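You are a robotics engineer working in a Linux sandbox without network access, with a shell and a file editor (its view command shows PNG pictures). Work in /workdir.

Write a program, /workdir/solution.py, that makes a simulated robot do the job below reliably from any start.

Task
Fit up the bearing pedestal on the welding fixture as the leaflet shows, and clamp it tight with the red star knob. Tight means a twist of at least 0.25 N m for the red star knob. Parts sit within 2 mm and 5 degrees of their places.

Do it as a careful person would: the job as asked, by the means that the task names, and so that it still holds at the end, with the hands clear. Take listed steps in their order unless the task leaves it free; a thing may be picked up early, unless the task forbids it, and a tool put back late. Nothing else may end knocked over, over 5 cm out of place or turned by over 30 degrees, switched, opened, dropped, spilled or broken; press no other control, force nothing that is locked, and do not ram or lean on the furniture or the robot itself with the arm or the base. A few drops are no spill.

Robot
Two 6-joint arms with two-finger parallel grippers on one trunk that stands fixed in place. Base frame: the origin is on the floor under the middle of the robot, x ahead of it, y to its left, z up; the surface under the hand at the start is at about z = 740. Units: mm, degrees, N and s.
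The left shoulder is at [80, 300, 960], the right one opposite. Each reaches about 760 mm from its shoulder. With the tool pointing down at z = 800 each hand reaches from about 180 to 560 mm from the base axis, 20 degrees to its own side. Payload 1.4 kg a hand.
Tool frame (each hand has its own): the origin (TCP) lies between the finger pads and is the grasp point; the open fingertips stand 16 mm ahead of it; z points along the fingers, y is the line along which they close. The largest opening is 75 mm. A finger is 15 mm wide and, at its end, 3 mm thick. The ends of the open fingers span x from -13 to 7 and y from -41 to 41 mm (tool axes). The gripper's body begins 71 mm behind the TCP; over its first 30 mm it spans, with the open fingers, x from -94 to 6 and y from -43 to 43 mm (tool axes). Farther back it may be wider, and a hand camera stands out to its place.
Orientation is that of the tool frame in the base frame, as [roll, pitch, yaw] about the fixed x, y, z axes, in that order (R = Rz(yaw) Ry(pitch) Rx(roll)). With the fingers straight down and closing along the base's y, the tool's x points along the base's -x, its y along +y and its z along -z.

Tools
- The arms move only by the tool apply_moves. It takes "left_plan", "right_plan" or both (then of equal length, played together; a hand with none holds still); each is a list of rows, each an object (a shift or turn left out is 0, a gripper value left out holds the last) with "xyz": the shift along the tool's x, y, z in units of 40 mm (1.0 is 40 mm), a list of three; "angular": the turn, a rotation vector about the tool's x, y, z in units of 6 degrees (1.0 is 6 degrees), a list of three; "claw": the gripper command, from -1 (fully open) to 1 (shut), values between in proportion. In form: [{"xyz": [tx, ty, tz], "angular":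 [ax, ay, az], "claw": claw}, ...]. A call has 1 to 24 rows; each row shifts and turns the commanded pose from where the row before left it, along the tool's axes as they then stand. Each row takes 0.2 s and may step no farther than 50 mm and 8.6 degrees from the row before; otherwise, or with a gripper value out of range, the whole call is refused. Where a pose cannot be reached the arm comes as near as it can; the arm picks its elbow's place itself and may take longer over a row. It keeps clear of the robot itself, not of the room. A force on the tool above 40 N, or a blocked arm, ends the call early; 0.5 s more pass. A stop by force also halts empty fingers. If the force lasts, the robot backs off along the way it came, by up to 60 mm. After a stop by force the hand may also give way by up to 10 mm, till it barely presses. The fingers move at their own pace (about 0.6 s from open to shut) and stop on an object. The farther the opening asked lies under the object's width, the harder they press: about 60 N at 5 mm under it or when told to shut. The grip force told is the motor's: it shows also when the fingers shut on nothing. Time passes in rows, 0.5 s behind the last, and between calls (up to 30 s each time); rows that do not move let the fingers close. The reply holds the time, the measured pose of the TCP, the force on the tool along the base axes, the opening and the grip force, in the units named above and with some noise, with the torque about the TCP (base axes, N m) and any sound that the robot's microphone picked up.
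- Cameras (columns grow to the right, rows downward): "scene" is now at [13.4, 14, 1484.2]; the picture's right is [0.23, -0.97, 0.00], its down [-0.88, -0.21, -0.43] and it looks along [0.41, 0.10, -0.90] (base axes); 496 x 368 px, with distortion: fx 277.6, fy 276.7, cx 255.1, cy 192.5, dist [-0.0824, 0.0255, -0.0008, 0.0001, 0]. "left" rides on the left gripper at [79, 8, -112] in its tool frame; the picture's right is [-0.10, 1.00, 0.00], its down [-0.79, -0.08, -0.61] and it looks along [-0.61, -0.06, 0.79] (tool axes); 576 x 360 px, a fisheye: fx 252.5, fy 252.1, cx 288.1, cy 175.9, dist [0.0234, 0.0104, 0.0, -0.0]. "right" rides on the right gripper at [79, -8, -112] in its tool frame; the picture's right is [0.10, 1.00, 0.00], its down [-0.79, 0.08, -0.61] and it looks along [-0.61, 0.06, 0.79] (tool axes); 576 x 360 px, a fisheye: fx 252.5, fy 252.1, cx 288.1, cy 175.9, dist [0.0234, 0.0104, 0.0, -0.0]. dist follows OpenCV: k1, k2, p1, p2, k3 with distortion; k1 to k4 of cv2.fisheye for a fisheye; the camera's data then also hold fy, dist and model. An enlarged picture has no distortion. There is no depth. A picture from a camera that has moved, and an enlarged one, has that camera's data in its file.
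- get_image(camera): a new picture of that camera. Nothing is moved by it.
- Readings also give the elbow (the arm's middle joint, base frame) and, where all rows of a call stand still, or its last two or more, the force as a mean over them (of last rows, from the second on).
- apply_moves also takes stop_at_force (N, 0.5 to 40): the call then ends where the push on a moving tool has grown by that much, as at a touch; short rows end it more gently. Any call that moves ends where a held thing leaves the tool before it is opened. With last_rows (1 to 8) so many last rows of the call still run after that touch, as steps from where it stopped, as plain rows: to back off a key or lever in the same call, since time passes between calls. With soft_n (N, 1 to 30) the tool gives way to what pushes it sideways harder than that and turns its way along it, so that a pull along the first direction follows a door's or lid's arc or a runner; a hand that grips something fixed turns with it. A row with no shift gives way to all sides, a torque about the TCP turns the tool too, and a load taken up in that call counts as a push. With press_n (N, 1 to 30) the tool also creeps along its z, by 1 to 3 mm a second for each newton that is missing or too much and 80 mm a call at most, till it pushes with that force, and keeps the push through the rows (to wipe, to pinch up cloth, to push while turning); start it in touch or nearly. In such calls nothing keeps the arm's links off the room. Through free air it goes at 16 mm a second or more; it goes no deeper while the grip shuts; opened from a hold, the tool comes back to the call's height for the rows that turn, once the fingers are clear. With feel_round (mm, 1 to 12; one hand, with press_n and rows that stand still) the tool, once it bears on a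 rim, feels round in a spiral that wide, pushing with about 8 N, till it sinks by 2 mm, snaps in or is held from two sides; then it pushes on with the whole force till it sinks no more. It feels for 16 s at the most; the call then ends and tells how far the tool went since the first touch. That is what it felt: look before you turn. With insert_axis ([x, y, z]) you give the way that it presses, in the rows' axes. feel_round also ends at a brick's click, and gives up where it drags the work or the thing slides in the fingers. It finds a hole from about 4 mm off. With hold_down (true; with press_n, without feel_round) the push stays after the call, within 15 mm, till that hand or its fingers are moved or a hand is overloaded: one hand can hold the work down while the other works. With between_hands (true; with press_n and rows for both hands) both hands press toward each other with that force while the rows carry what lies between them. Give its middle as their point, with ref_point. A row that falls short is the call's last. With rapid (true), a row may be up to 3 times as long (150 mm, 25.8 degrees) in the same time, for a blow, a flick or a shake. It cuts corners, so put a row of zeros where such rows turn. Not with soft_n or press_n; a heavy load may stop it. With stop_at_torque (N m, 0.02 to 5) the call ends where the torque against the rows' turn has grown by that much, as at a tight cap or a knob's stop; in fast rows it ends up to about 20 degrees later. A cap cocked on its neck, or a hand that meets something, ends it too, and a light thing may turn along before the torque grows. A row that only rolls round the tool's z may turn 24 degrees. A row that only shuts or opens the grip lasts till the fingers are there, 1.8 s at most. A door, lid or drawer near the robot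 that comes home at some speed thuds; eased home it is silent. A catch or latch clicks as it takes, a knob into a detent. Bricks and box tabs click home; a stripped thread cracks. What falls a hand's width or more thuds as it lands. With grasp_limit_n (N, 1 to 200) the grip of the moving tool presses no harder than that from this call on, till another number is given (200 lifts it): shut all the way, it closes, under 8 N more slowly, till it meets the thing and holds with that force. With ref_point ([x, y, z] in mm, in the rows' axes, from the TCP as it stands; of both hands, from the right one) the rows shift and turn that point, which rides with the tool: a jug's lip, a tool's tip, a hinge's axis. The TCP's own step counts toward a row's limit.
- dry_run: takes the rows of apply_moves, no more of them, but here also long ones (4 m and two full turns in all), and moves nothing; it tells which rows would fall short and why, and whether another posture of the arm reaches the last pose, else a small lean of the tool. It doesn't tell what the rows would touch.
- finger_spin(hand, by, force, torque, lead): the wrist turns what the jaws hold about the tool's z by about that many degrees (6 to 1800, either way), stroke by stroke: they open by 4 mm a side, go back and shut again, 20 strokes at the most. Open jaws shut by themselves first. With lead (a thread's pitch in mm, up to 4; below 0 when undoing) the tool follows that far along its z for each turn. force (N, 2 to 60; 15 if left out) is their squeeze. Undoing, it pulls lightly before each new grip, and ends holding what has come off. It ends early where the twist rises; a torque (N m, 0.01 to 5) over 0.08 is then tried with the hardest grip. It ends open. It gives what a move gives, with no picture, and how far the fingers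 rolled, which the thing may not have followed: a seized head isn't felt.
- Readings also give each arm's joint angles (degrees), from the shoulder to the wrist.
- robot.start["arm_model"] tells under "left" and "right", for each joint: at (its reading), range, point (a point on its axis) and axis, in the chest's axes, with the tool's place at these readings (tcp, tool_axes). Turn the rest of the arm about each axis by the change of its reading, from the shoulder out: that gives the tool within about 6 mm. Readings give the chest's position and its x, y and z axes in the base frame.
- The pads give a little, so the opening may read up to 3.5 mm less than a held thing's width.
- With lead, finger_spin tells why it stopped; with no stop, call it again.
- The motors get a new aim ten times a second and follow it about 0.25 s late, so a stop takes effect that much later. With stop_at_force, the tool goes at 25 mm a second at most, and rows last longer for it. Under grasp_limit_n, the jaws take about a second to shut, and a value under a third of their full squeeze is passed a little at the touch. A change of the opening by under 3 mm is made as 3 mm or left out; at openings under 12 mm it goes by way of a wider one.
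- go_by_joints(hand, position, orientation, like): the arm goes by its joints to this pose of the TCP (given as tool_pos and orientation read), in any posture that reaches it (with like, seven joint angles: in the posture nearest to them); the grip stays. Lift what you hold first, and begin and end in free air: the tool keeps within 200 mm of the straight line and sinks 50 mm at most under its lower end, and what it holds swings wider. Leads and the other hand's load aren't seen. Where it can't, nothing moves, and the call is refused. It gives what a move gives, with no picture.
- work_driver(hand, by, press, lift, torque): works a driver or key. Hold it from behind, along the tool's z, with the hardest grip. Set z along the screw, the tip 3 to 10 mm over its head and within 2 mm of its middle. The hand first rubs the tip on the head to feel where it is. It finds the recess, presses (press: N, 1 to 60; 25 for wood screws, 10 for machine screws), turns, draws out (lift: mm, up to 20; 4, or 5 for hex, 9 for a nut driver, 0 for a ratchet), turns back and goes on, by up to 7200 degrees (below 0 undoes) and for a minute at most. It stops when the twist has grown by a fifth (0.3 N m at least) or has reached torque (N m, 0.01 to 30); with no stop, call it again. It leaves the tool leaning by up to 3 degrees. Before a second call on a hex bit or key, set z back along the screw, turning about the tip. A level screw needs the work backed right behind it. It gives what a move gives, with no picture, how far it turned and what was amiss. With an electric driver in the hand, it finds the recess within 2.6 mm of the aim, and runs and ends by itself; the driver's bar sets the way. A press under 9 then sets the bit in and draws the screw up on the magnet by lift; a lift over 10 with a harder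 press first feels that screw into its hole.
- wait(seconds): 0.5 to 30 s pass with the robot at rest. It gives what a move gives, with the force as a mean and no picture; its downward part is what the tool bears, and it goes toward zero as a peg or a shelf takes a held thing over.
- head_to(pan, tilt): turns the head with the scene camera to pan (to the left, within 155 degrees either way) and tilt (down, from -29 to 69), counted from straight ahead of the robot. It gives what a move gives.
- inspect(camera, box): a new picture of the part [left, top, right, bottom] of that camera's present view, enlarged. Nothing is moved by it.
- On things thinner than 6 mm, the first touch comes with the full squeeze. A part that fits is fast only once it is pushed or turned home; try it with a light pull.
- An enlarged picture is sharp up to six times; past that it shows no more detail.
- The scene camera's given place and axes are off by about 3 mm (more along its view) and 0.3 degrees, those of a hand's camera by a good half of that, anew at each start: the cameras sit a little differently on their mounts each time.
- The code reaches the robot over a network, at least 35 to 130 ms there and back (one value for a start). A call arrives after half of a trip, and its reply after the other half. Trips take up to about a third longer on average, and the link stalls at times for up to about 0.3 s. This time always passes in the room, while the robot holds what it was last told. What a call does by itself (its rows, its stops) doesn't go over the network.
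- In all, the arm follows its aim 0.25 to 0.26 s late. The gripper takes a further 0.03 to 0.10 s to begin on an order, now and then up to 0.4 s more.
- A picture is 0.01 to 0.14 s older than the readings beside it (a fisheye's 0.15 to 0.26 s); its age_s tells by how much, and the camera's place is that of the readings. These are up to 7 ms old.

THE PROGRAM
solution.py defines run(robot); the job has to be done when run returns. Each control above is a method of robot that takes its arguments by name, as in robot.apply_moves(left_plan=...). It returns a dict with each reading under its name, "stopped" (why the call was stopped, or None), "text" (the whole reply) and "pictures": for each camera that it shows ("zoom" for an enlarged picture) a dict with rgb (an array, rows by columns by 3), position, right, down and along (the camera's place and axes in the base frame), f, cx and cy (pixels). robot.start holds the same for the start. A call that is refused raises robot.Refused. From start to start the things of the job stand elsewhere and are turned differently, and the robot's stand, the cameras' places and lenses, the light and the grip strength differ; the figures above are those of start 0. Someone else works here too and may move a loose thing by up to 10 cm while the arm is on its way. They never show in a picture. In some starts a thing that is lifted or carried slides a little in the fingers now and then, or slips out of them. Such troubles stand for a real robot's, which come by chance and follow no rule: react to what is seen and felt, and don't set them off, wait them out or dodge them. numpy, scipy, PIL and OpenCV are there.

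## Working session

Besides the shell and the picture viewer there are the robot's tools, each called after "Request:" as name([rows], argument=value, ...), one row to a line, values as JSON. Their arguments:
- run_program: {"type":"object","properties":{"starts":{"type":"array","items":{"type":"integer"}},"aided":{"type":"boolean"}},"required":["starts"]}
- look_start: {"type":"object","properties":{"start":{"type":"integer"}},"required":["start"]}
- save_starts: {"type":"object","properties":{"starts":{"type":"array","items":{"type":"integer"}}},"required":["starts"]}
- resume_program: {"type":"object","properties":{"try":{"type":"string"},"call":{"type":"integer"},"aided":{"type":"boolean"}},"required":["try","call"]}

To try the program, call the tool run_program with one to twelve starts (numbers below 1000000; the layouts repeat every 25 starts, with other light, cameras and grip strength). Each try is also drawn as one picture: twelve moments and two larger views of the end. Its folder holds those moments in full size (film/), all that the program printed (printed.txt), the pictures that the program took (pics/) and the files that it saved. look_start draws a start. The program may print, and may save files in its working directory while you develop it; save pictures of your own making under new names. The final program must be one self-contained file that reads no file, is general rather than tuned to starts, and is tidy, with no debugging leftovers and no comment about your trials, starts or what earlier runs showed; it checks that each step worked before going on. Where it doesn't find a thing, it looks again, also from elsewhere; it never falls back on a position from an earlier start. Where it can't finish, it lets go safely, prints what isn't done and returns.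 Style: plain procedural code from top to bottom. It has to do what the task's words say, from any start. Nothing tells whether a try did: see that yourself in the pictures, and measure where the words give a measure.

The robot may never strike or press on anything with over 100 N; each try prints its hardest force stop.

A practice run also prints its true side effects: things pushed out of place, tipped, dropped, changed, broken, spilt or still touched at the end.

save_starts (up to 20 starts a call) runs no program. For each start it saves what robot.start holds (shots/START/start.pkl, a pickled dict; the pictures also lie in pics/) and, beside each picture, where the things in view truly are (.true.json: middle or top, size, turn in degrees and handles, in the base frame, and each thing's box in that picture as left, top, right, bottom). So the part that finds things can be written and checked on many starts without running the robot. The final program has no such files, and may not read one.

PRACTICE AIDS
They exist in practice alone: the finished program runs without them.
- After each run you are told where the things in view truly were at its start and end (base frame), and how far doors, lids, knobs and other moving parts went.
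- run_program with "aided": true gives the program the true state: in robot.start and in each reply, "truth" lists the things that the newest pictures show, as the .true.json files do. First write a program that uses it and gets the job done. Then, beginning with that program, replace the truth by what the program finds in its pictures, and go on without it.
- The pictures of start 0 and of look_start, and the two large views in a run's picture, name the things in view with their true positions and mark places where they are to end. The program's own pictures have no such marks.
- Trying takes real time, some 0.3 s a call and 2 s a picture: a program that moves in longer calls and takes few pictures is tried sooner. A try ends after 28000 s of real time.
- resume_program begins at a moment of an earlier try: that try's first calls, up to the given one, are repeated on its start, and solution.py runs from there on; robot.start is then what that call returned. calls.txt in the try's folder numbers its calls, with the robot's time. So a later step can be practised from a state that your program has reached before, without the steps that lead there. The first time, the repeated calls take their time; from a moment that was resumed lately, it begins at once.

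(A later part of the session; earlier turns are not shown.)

```bash
cd /workdir && sed -n 560,1120p solution.py
```

```text
def joints_for(hand, T, offsets=0.0):
    """Joint readings for tool poses (..., 4, 4), and how many degrees they keep from their limits."""
    R, side = T[..., :3, :3], SIDE[hand]
    wrist = T[..., :3, 3] - R @ WRIST_TO_TCP - (60.0, 300.0 * side, 960.0)
    swing = np.arctan2(wrist[..., 1], wrist[..., 0])
    out = np.stack([np.cos(swing), np.sin(swing), 0 * swing], -1)
    left = np.stack([-np.sin(swing), np.cos(swing), 0 * swing], -1)
    z = R[..., 2]
    pitch = np.pi - np.arctan2((z * out).sum(-1), -z[..., 2])
    lean = np.arcsin(np.clip((z * left).sum(-1), -1, 1))
    roll = np.arctan2(-(R[..., 0] * left).sum(-1), (R[..., 1] * left).sum(-1))
    r = np.hypot(wrist[..., 0], wrist[..., 1]) - 20.0 - WRIST_LINK * np.sin(pitch)
    h = wrist[..., 2] - WRIST_LINK * np.cos(pitch)
    c = (r * r + h * h - UPPER_ARM**2 - FOREARM**2) / (2 * UPPER_ARM * FOREARM)
    bend = np.arccos(np.clip(c, -1, 0.985))
    shoulder = np.arctan2(r, h) - np.arctan2(FOREARM * np.sin(bend), UPPER_ARM + FOREARM * np.cos(bend))
    q = np.degrees(np.stack([-side * swing, shoulder, bend, pitch - shoulder - bend, side * lean, side * roll], -1))
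    q += np.subtract((0, 0, ELBOW_BEND, -ELBOW_BEND, 90, 0), offsets)
    stretch = np.degrees(bend) - 21 - 200 * np.maximum(c - 0.985, 0)
    # A hand that is rolled sideways meets the forearm before the wrist reaches its end.
    fold = JOINT_HIGH[3] - np.interp(np.abs(q[..., 5]), (50, 65), (0, 10)) - q[..., 3]
    return q, np.min([np.minimum(q - JOINT_LOW, JOINT_HIGH - q).min(-1), stretch, fold], 0)


def tool_at(hand, q):
    """The tool's pose at these joint angles."""
    side = SIDE[hand]
    links = [((60, 300 * side, 960), (0, 0, -side), q[0]), ((20, 0, 0), (0, 1, 0), q[1]),
             ((0, 0, UPPER_ARM), (0, 1, 0), q[2] - ELBOW_BEND), ((0, 0, FOREARM), (0, 1, 0), q[3] + ELBOW_BEND),
             ((0, 0, WRIST_LINK), (-side, 0, 0), q[4] - 90), ((0, 0, 0), (0, 0, -side), q[5])]
    T = np.eye(4)
    for shift, axis, angle in links:
        T = T @ pose(shift, turn(np.multiply(axis, angle)))
    return T @ pose(WRIST_TO_TCP)


# ---------------------------------------------------------------- the gripper, in the tool's frame

# Sections of a finger from its tip back: z, the span in x, and the span in y outside the opening.
FINGER = np.array([[16, -4.2, 6.1, 0.0, 2.7], [12, -7.7, 6.4, 0.0, 3.3], [2, -16.5, 6.6, 0.0, 5.0],
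                   [-10, -27.8, 6.4, 0.8, 7.2], [-25, -40.9, 6.8, 1.6, 12.9], [-42, -56.1, 6.9, 2.6, 20.0],
                   [-56, -92.0, 8.0, 3.0, 25.0]])
# Boxes round the carriage, the body, the camera's stalk, the camera and the wrist: x, y and z spans.
HAND_BOXES = [((-96, 11), (-63, 63), (-87, -56)), ((-75, -13), (-31, 31), (-150, -87)),
              ((-13, 70), (-14, 14), (-126, -110)), ((69, 97), (-22, 22), (-131, -102)),
              ((-135, 0), (-50, 50), (-240, -150))]
CARRIAGE = [prism(oblong(103, 124, -42.5), -85, -58)]


def fingers(opening):
    solids = []
    for side in (1, -1):
        cuts = [np.column_stack([[x0, x1, x1, x0], side * (opening / 2 + np.array([y0, y0, y1, y1]))])[::side]
                for _, x0, x1, y0, y1 in FINGER]
        solids += [prism(cuts[k + 1], FINGER[k + 1, 0], FINGER[k, 0], tapered=cuts[k], rims=(0, k == 0))
                   for k in range(len(cuts) - 1)]
    return solids


def finger_section(z):
    return [np.interp(-z, -FINGER[:, 0], column) for column in FINGER.T[1:]]


@functools.cache
def hand_points(opening):
    """Points all over the gripper, for testing what it would touch."""
    points = []
    for z in np.arange(16, -57, -4):
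        x0, x1, y0, y1 = finger_section(z)
        points += [(x, side * (opening / 2 + y), z)
                   for x in np.linspace(x0, x1, int((x1 - x0) / 8) + 3) for y in (y0, y1) for side in (1, -1)]
    for box, spacing in zip(HAND_BOXES, (7.5, 12, 10, 10, 25)):
        axes = [np.linspace(a, b, int((b - a) / spacing) + 2) for a, b in box]
        block = np.stack(np.meshgrid(*axes), -1).reshape(-1, 3)
        points += list(block[((block == block.min(0)) | (block == block.max(0)))[:, [0, 2]].any(1)])
    return np.array(points, np.float32)


# ---------------------------------------------------------------- keeping track
# One Kalman filter holds where the things are and how each arm's readings err: the set of its
# base, the offsets of its joints, and a small rest that changes as it moves. The fixture, as
# the scene camera first shows it, defines the frame.

BASE_DOUBT = [9, 7, 5, 0.7, 0.7, 0.9]
JOINT_DOUBT = [0.8, 0.8, 1.0, 2.5, 2.5, 3.0]
REST_DOUBT = np.array([0.8, 0.8, 0.8, 0.2, 0.2, 0.2])
BACKLASH = np.array([0.155, 0.05, 0.015, 0.03, 0.1, 0.055])
FIT_DOUBT = np.diag([0.12, 0.12, 0.12, 0.08, 0.08, 0.08]) ** 2
SLOT = {hand: slice(18 * k, 18 * k + 18) for k, hand in enumerate(SIDE)}
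SLOT.update({name: slice(36 + 6 * k, 42 + 6 * k) for k, name in enumerate(THINGS)})

arms = {}
where = {}
leaflets = []
lost_at = collections.defaultdict(list)
doubt = np.zeros((36 + 6 * len(THINGS),) * 2)


def set_doubt(name, spread):
    doubt[SLOT[name]] = doubt[:, SLOT[name]] = 0
    doubt[SLOT[name], SLOT[name]] = spread


def roundly(name, spread):
    """The covariance without the turn that does not show on a round thing."""
    keep = np.r_[np.ones(5), PERIOD[name] > 0]
    return spread * np.outer(keep, keep)


def believe(name, T, spread):
    """Notes a thing's pose: in the tool's frame while a hand holds it."""
    where[name] = T
    set_doubt(name, roundly(name, spread))


def forget(name):
    """Notes that a part is no longer where it was thought to be."""
    lost_at[name].append(middle_of(name, place_of(name)))
    del where[name]
    for arm in arms.values():
        if arm["holds"] == name:
            arm["holds"] = None


def reading_in(reply, hand):
    return pose(reply[hand + "_tool_pos"], Rotation.from_euler("xyz", reply[hand + "_orientation"], degrees=True).as_matrix())


def begin_tracking(start):
    where.clear()
    for hand in SIDE:
        reading = reading_in(start, hand)
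        mount = inv(reading) @ camera_pose(start["pictures"][hand])
        arms[hand] = dict(joints=joints_for(hand, reading)[0], error=np.zeros(18), mount=mount,
                          lens=start["pictures"][hand], holds=None, parked=False, aim=None, slack=np.zeros(6))
        set_doubt(hand, np.diag(np.r_[BASE_DOUBT, JOINT_DOUBT, REST_DOUBT]) ** 2)
    take_in(start)


def take_in(reply, ways=None):
    """Notes a reply's readings; ways holds the joint readings that a hand was led through."""
    for hand, arm in arms.items():
        q = joints_for(hand, reading_in(reply, hand))[0]
        way = (ways or {}).get(hand, [q])
        for step in np.diff([arm["joints"], *(way + (q - way[-1]))], axis=0):
            arm["slack"] = np.clip(arm["slack"] - step, -BACKLASH, BACKLASH)
        kept = np.exp(-norm(q - arm["joints"]) / 40 - 0.03)
        rest = slice(SLOT[hand].stop - 6, SLOT[hand].stop)
        arm["error"][12:] *= kept
        doubt[rest] *= kept
        doubt[:, rest] *= kept
        doubt[rest, rest] += np.diag((1 - kept**2) * REST_DOUBT**2)
        arm.update(joints=q, opening=reply[hand + "_opening"], torque=np.array(reply[hand + "_torque"]),
                   force=np.array(reply.get(hand + "_mean force", reply[hand + "_ft_force"])))


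def base_error(hand, error):
    shoulder = pose((60, 300 * SIDE[hand], 960))
    return nudged(shoulder, error[:6]) @ inv(shoulder)


def true_tool(hand, q=None, error=None):
    """Where the tool truly is at these joint readings; by default at the present ones."""
    q = arms[hand]["joints"] + arms[hand]["slack"] if q is None else q
    error = arms[hand]["error"] if error is None else error
    return nudged(base_error(hand, error) @ tool_at(hand, q + error[6:12]), error[12:])


def joints_to_reach(hand, T):
    """Joint readings that truly bring the tool to these poses, and their room to the limits."""
    error = arms[hand]["error"]
    return joints_for(hand, inv(base_error(hand, error)) @ T @ inv(nudged(np.eye(4), error[12:])), error[6:12])


def true_camera(hand, error=None):
    return true_tool(hand, error=error) @ arms[hand]["mount"]


def place_of(name):
    for hand, arm in arms.items():
        if arm["holds"] == name:
            return true_tool(hand) @ where[name]
    return where[name]


def outline_of(name, T, margin=0.0):
    P = carry(T, np.vstack([corners_of(solid) for solid in MODEL[name]]))
    return np.vstack([P + d for d in margin * np.vstack([np.eye(3), -np.eye(3)])])


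def middle_of(name, T):
    P = outline_of(name, FLAT)
    return carry(T, (P.min(0) + P.max(0)) / 2)


def solids_except(*names):
    return [solid for name in where if name not in names for solid in placed(MODEL[name], place_of(name))]


def fittings():
    steps = [solid for T in leaflets for solid in placed(LEAFLET_STEPS, T)]
    return placed(FITTINGS, where["fixture"]) + steps if "fixture" in where else []


def screens_for(name, eye):
    """Everything that may hide a thing, in the frame of a camera."""
    hands = [solid for hand, arm in arms.items() if not arm["parked"]
             for solid in placed(fingers(arm["opening"]) + CARRIAGE, true_tool(hand))]
    return placed(solids_except(name) + hands + STAND, inv(eye))


def shown(hand, name, eye, screens):
    """The part of a thing's edges that a hand's camera would see from there."""
    seen_as = inv(eye) @ place_of(name)
    free, whole = (len(visible_edges(arms[hand]["lens"], MODEL[name], seen_as, s, margin=m)[0])
                   for s, m in ((screens, 3), ((), -1000)))
    return free / max(whole, 1)


def observe(hand, name, pics, upset=None, least=0.5):
    """Fits a thing in a hand camera's pictures and updates the filter. Tells whether it is there; None if hidden.

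    upset is the covariance of a move that it may have made unseen, and least the share of its edges that must show."""
    arm, eye = arms[hand], true_camera(hand)
    guess, screens = inv(eye) @ place_of(name), screens_for(name, eye)
    if shown(hand, name, eye, screens) < 0.15:
        return None
    H = np.zeros((6, len(doubt)))
    H[:, SLOT[name]] = np.eye(6)
    if arm["holds"] != name:
        H[:, SLOT[hand]] = np.transpose([100 * step_between(guess, inv(true_camera(hand, arm["error"] + d)) @ where[name])
                                         for d in 0.01 * np.eye(18)])
    spread, moved = H @ doubt @ H.T + FIT_DOUBT, np.zeros((6, 6))
    seen_as, info, share = locate(pics, MODEL[name], guess, spread, screens)
    for scale, fair in ((1, 1.0), (4, 0.68)):
        if upset is not None and share < fair:
            again = locate(pics, MODEL[name], guess, spread + scale * roundly(name, upset), screens)
            if again[2] > share + 0.02 * scale:
                (seen_as, info, share), moved = again, scale * roundly(name, upset)
    if share < least:
        return False
    spread += moved
    doubt[SLOT[name], SLOT[name]] += moved
    gain = doubt @ H.T @ np.linalg.inv(spread)
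    change = gain @ step_between(guess, seen_as)
    doubt[:] -= gain @ (spread - np.linalg.inv(np.linalg.inv(spread) + info)) @ gain.T
    for other in arms:
        arms[other]["error"] += change[SLOT[other]]
    for other in where:
        where[other] = nudged(where[other], change[SLOT[other]])
    return True


# ---------------------------------------------------------------- finding things on the table


def corners_of(solid):
    return solid["edges"][:, :6].reshape(-1, 3)


def size_of(model):
    return np.ptp(np.vstack([corners_of(solid) for solid in model]), axis=0).max()


def stitched(tiles, f=900.0):
    """Enlarged pictures from one place, joined into one."""
    rims = np.array([[(u - t["cx"]) / t["f"], (v - t["cy"]) / t["f"]]
                     for t in tiles for u, v in ((0, 0), t["rgb"].shape[1::-1])]) * f
    low, size = rims.min(0), np.ptp(rims, axis=0).astype(int)
    rgb = np.zeros((size[1], size[0], 3), np.uint8)
    for t in tiles:
        k = f / t["f"]
        shift = np.array([[k, 0, -k * t["cx"] - low[0]], [0, k, -k * t["cy"] - low[1]]])
        cv2.warpAffine(t["rgb"], shift, tuple(size), rgb, cv2.INTER_LINEAR, cv2.BORDER_TRANSPARENT)
    return dict(rgb=rgb, f=f, cx=-low[0], cy=-low[1])


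def likeness(pic, colour):
    """How much each pixel looks like that colour, taking the commonest one for the table's grey."""
    if "hues" not in pic:
        filled = pic["rgb"].any(2)
        logs = (np.log(channel + np.float32(4)) for channel in cv2.split(cv2.blur(pic["rgb"], (3, 3))))
        red, green, blue = (log - np.median(log[filled]) for log in logs)
        pic["hues"] = red - green, green - blue, green
    return np.exp(-0.5 * sum(((hue - mean) / spread) ** 2 for hue, mean, spread in zip(pic["hues"], *colour)))


def uncovered(pic, screens):
    """Mask of the pixels that these solids, given in the camera's frame, leave free."""
    free = np.ones(pic["rgb"].shape[:2], np.uint8)
    for P in map(corners_of, screens):
        if P[:, 2].min() > 10:
            cv2.fillConvexPoly(free, cv2.convexHull(np.round(project(pic, P)).astype(np.int32)), 0)
    return free


def height_at(heights, P):
    i, j = ((P[..., k] - MAP_CORNER[k] + 0.5).astype(int).clip(0, MAP_SIZE[k] - 1) for k in (0, 1))
    return heights[i, j]


def centred(model, attitude):
    """The model's pose in that attitude with its middle over the origin and its lowest point at height 0."""
    corners = np.vstack([corners_of(solid) for solid in model])
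    x, y, _ = carry(attitude, (corners.min(0) + corners.max(0)) / 2)
    return pose((-x, -y, -carry(attitude, corners)[:, 2].min())) @ attitude


def settled(points, spots, floors, props):
    """The places where a body comes to rest at these spots on any of the floors, and meets the props on all sides."""
    cells = np.round(spots - MAP_CORNER).astype(int) @ (MAP_SIZE[1], 1)
    cells = cells[:, None] + np.round(points[:, :2]).astype(int) @ (MAP_SIZE[1], 1)
    rise, sides = np.float32(points[:, 2]), np.float32(points[:, :2] @ circle(1, n=8).T > -4)
    places, before = [], np.inf
    for floor in floors:
        level = np.maximum((floor.take(cells, mode="clip") - rise).max(1), TABLE)
        k = np.flatnonzero(level < before - 4)
        meets = props.take(cells[k], mode="clip") - rise > level[k, None]
        places.append(np.column_stack([spots, level])[k[(np.float32(meets) @ sides).all(1)]])
        before = level
    return [np.vstack(places)]


def likely_spots(pic, eye, colour, size, step, area, heights):
    """The places in an area where the picture shows edges or that colour."""
    x, y = np.meshgrid(np.arange(*area[0], step), np.arange(*area[1], step))
    P = np.dstack([x, y, x])
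    P[..., 2] = height_at(heights, P) + 10
    at = project(pic, carry(inv(eye), P)).astype(np.float32)
    signs = (likeness(pic, colour) + edge_maps(pic, 3).max(0).clip(0) / np.float32(200)) * pic["free"]
    patch = cv2.GaussianBlur(cv2.remap(signs, at, None, cv2.INTER_LINEAR), (0, 0), size / step / 5).ravel()
    best = np.argsort(-patch)[:14000]
    return P.reshape(-1, 3)[best[patch[best] > 0.02], :2]


def try_shifts(pic, maps, tint, points, normal, shifts):
    """For each shift of these edge points in the camera's frame: how well they fit, and the tint between them."""
    at = project(pic, points + shifts[:, None])
    u, v = at.mean(1).astype(int).clip(0, np.array(tint.shape[::-1]) - 1).T
    return edge_score(maps, at, normal) + 0.15 * tint[v, u], tint[v, u]


def variety(normal):
    """1 for edges that run all ways alike, and 0 for edges that all run one way, like those of a plate seen edge-on."""
    return 2 * np.sqrt(abs(np.linalg.det(normal.T @ normal))) / max(len(normal), 1)


def peaks(score, places, spacing, count):
    """The indices of so many of the best scores whose places lie at least so far apart."""
    order, best = np.argsort(-score), []
    while len(order) and len(best) < count:
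        best.append(order[0])
        order = order[norm(places[order] - places[order[0]], axis=1) > spacing]
    return best


def distinct(finds, size, count):
    """So many of the best finds, each a tuple from its merit to its pose, that differ clearly from one another."""
    kept = []
    for find in sorted(finds, key=lambda find: -find[0]):
        if len(kept) < count and all(norm(gap(find[-1], other[-1]) / np.repeat((size / 4, 20), 3)) > 1 for other in kept):
            kept.append(find)
    return kept


def find(pic, eye, model, colour, period, attitudes, area, heights, screens):
    """Fits of a model that rests on the map within an area, the best first: each with its merit and its pose."""
    size = size_of(model)
    step = np.clip(size / 22, 2, 6)
    spots, free = likely_spots(pic, eye, colour, size, step, area, heights), pic["free"]
    maps = edge_maps(pic, round(step)) // np.where(free, 1, 3).astype(np.int8)
    tint = cv2.GaussianBlur(likeness(pic, colour) * free, (0, 0), size / 6)
    span = norm(eye[:3, 3] - (*np.mean(area, 1), TABLE)) * min(size / 60, 1)
    # A part that touches a thin wall may seem to reach over it, so the map is also tried without such walls.
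    floors = [heights, cv2.erode(cv2.morphologyEx(heights, cv2.MORPH_OPEN, np.ones((11, 11))), np.ones((5, 5)))]
    guesses, body, props = [], edge_points(model, size / 12), widened(heights, round(size / 14)) + np.float32(size / 14)
    for attitude in attitudes:
        level, found = abs(attitude[2, 2]) > 0.999, []
        for yaw in np.arange(0, max(period, 1) if level else 360, np.degrees(2.5 * step / size)):
            lying = flat_pose(0, 0, 0, yaw) @ centred(model, attitude)
            places, = in_batches(lambda some: settled(carry(lying, body), some, floors, props), spots)
            districts = np.round((places[:, :2] - np.mean(area, 1)) / span) @ (100, 1)
            for here in (places[districts == district] for district in np.unique(districts)):
                seen_as = inv(eye) @ pose(here.mean(0)) @ lying
                points, along = (a[::len(a) // 70 + 1] for a in visible_edges(pic, model, seen_as, (), size / 25, -999))
                shifts, normal = (here - here.mean(0)) @ eye[:3, :3], across(pic, seen_as, points, along)[1]
                score, strength = in_batches(lambda some: try_shifts(pic, maps, tint, carry(seen_as, points), normal, some), shifts)
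                found += [(score[k] * variety(normal) ** 0.5, strength[k], pose(here[k]) @ lying)
                          for k in peaks(score, here, size / 2, 3 if level and period == 0 else 1)]
        guesses += distinct(found, size, 6 if len(attitudes) < 10 else 3)
    fits = []
    for _, strength, T in sorted(guesses, key=lambda guess: -guess[0])[:50]:
        tilt = 0.3 if len(attitudes) == 1 else 5
        spread = spread_of((step, step, 1 + tilt / 4), (tilt, tilt, 4), pose(np.mean(body, 0), T[:3, :3].T))
        seen_as, _, share = locate([pic], model, inv(eye) @ T, spread, screens)
        fits.append((share + 0.5 * min(strength, 0.3), eye @ seen_as))
    return sorted(fits, key=lambda fit: -fit[0])


# ---------------------------------------------------------------- planning

MAP_CORNER, MAP_SIZE = np.array([-200.0, -1000.0]), (1200, 2000)
LIFT = 45.0


def upper_faces(solid):
    """The corners of a solid, or, where its outline stands on end, those of each face that looks up."""
    if abs(solid["into"][2, 2]) > 0.3:
        return [corners_of(solid)]
    e = solid["edges"]
    depth = solid["into"][2, :3] * (solid["hi"][2] - solid["lo"][2] + 0.3)
    rims = e[(e[:, 8] > 0.05) & (np.abs(e[:, 9:12] @ unit(depth)) > 0.99)]
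    return [np.array([a, b, a - inward, b - inward])
            for a, b, inward in zip(rims[:, :3], rims[:, 3:6], rims[:, 9:12] * norm(depth))]


def relief(solids):
    """The height of these solids and the table, in cells of one millimetre."""
    heights = np.full(MAP_SIZE, TABLE, np.float32)
    for P in sorted((face for solid in solids for face in upper_faces(solid)), key=lambda P: P[:, 2].max()):
        cells = np.round(P[:, :2] - MAP_CORNER).astype(np.int32)
        cv2.fillConvexPoly(heights, cv2.convexHull(cells[:, ::-1].copy()), float(P[:, 2].max()))
    return heights


def height_map(*left_out):
    """The height of everything that a hand has to keep clear of."""
    held = [arm["holds"] for arm in arms.values()]
    return relief(solids_except(*left_out, *held) + STAND_BERTH + fittings())


def widened(heights, margin):
    return cv2.dilate(heights, cv2.getStructuringElement(cv2.MORPH_ELLIPSE, (2 * margin + 1, 2 * margin + 1)))


def headroom(heights, poses, points):
    """For each tool pose, how far the lowest of its points keeps above the map."""
    room = []
    for T in np.array_split(poses.astype(np.float32), len(poses) // 500 + 1):
        P = points @ T[:, :3, :3].transpose(0, 2, 1) + T[:, None, :3, 3]
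        room.append((P[..., 2] - height_at(heights, P)).min(1))
    return np.concatenate(room)


def grips(at, heading, width, tips, tilts, cost=0.0, plays=(8, 3), rolls=(0,)):
    """Ways to pinch a part at a point, with the fingertips reaching down to the height tips."""
    z = np.arange(16, -25, -0.5)
    x0, x1 = finger_section(z)[:2]
    outline = np.column_stack([np.r_[x0, x1, np.linspace(x0[0], x1[0], 20)], np.zeros(2 * len(z) + 20), np.r_[z, z, [16] * 20]])
    found = []
    for tilt in tilts:
        swung = carry(tool_pose((0, 0, 0), 0, tilt), outline)
        rise = swung[:, 2].min() + at[2] - tips
        band = swung[np.abs(swung[:, 2] - rise) < 0.6, 0]
        level = tool_pose((-(band.min() + band.max()) / 2, 0, -rise), 0, tilt)
        found += [dict(tool=flat_pose(*at, heading) @ pose(R=turn((roll, 0, 0))) @ level, width=width,
                       opening=min(width + 2 * play, 75), cost=cost + ((tilt - 10) / 25) ** 2 + 0.7 * k + abs(roll) / 2)
                  for k, play in enumerate(plays) for roll in rolls]
    return found


FORWARD, ANY_TILT = range(0, 51, 5), range(-30, 51, 5)
PIN_GRIPS = grips((0, 0, 23), 0, 24, 18.5, FORWARD) + grips((0, 0, 35), 0, 12, 30, FORWARD, 5)
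SIDE_PLATE_GRIPS = grips((0, 0, 49), 90, 47, 43.5, FORWARD, plays=(1.2,))
WEB_GRIPS = ([g for tips in (35, 38, 40) for g in grips((0, 0, tips / 2 + 24), 0, 6, tips, ANY_TILT, 3 + (tips - 35) / 4, (3.3,))]
             + grips((0, 0, 38), 90, 58, 26, ANY_TILT, 0, (6,)))


def plate_grips(offsets):
    return [g for x in offsets for tips, cost, rolls in ((-7, 0, (0, -6, 6)), (1, 2, (0,)))
            for g in grips((x, 0, 3.5), 0, 58, tips, range(-30, 56, 5), cost + abs(x) / 25, (7,), rolls)]


GRIPS = {
    "first pin": PIN_GRIPS, "second pin": PIN_GRIPS, "foot plate": plate_grips((-56, -48, -17, -10, 0, 10, 17, 48, 56)),
    "first side plate": SIDE_PLATE_GRIPS, "second side plate": SIDE_PLATE_GRIPS,
    "first web": WEB_GRIPS, "second web": WEB_GRIPS, "top plate": plate_grips((-10, 0, 10)),
    "boss": grips((0, 0, 15), 0, 34, 7.5, FORWARD) + grips((0, 0, 18), 0, 34, 14, FORWARD, 2),
    "pad": grips((0, 0, 6.5), 0, 40, 2, FORWARD),
    "knob": grips((0, 0, 19.5), 0, 42, 7, FORWARD, plays=(12, 6)) + grips((0, 0, 22), 0, 42, 15, FORWARD, 2, (12, 6)),
}

# Where a part can be pinched, however it lies: a point, the line along which the fingers close,
# the part's width there, and the play that the open fingers get.
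X, Y, Z = np.eye(3)
PIN_PINCHES = [((0, 0, 22), X, 24, 7)]
SIDE_PLATE_PINCHES = ([((0, 0, 48), X, 47, 1.2), ((0, 0, 32.2), Z, 53.5, 6)]
                      + [((x, 0, z), Y, 6, 6) for x, z in ((0, 48), (0, 16), (36, 14), (-36, 14), (36, 44), (-36, 44))])
WEB_PINCHES = ([((0, 0, 36), X, 58, 6), ((0, 0, 14), X, 58, 6), ((0, 0, 24), Z, 48, 6)]
               + [((x, 0, z), Y, 6, 6) for x, z in ((0, 38), (0, 10), (20, 36), (-20, 36))])
PINCHES = {
    "first pin": PIN_PINCHES, "second pin": PIN_PINCHES,
    "foot plate": ([((x, 0, 3), Y, 58, 6) for x in (-52, -12, 12, 52)]
                   + [((x, y, 3), Z, 6, 6) for x in (-52, 0, 52) for y in (-20, 20)]),
    "first side plate": SIDE_PLATE_PINCHES, "second side plate": SIDE_PLATE_PINCHES,
    "first web": WEB_PINCHES, "second web": WEB_PINCHES,
    "top plate": ([((x, 0, 3), Y, 58, 6) for x in (-25, 0, 25)] + [((x, 0, 3), X, 32, 3) for x in (-24, 24)]
                  + [((x, y, 3), Z, 6, 6) for x in (-28, 28) for y in (-18, 18)]),
    "boss": [((0, 0, 14), X, 34, 7), ((0, 0, 14), X, 34, 2.5)],
    "pad": [((0, 0, 6), X, 40, 7), ((0, 0, 6), X, 40, 2.5)],
    "knob": [((0, 0, 20), turn((0, 0, angle)) @ X, 42.5 if angle % 60 == 30 else 46, play)
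             for angle in (0, 15, 30, 45, 60, 90, 120, 150) for play in (7, 2.5)],
}


LOOSE_TILTS = (-40, -35, -25, -10, 5, 20, 30, 35, 40, 45, 50, 55)


def loose_grips(name, T, slips=((0, 0, 0, 0),)):
    """Grips on a part that lies as in the pose T. Each slip shifts them along the part (mm) and turns them a little."""
    up, found = T[2, :3], []
    for at, line, width, play in (pinch for pinch in PINCHES[name] if abs(pinch[1] @ up) < 0.4):
        x = unit(np.cross(line, up))
        frame = pose(at, np.column_stack([x, line, np.cross(x, line)]))
        choice = [g for heading in (0, 180) for depth, cost in ((8, 2), (4.5, 2.5), (2, 3.5), (0.5, 5))
                  for g in grips((0, 0, 0), heading, width, -depth, LOOSE_TILTS, cost + 3 / play, (play,))]
        for shift, *angles in slips:
            slipped = nudged(frame, (shift, 0, 0, *angles))
            found += [dict(g, tool=slipped @ g["tool"], cost=g["cost"] + abs(shift) + norm(angles) / 2) for g in choice]
    return found


def from_above(name, T, options):
    """Those grips on a part in the pose T to which the fingers can come straight down."""
    return [g for g in options if not hidden(MODEL[name], 1e4 * T[2, :3], carry(g["tool"], hand_points(g["opening"]))).any()]


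# The heights over its seat at which a part meets a rim that it has to get past.
RIMS = {"first pin": [16.6], "second pin": [16.6], "foot plate": [STUD_TOP - 10, 17.4], "first side plate": [5.5],
        "second side plate": [5.5], "first web": [48, 23.8], "second web": [48, 23.8], "top plate": [STUD_TOP - 64, 5.5],
        "boss": [STUD_TOP - 64.7, 5.5], "pad": [STUD_TOP - 86.5], "knob": [STUD_TOP - 96.4]}
# The parts that guide another one, from a height over its seat downward.
SIDE_PLATES = {"first side plate": 48, "second side plate": 48}
HOSTS = {"first side plate": {"foot plate": 6}, "second side plate": {"foot plate": 6}, "first web": SIDE_PLATES,
         "second web": SIDE_PLATES, "top plate": SIDE_PLATES, "boss": {"top plate": 6}}

ALL_ROUND = np.array([flat_pose(0, 0, 0, yaw) for yaw in range(0, 360, 10)])
# Tool poses at which something went wrong.
balked = []


def alike(name):
    """The turns that leave a part looking the same."""
    return ALL_ROUND[::PERIOD[name] // 10 or 1]


def nearest_turn(name, T, to):
    """Of the ways in which a part fits into the place T, the one nearest to another pose."""
    return min(T @ (ALL_ROUND if name == "knob" else alike(name)), key=lambda U: norm(gap(U, to)))


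def clearance_maps(name):
    heights = height_map(name)
    return widened(heights, 1), widened(heights, 6)


def access(hand, part_poses, options, rise, maps, tip=8.0):
    """The cost of each grip on the part in each of its poses: infinite where the hand cannot get there.

    The hand must also reach the pose that is higher by rise, for which it may tip by some degrees."""
    if len(part_poses) > 1 and len(part_poses) * len(options) > 60000:
```

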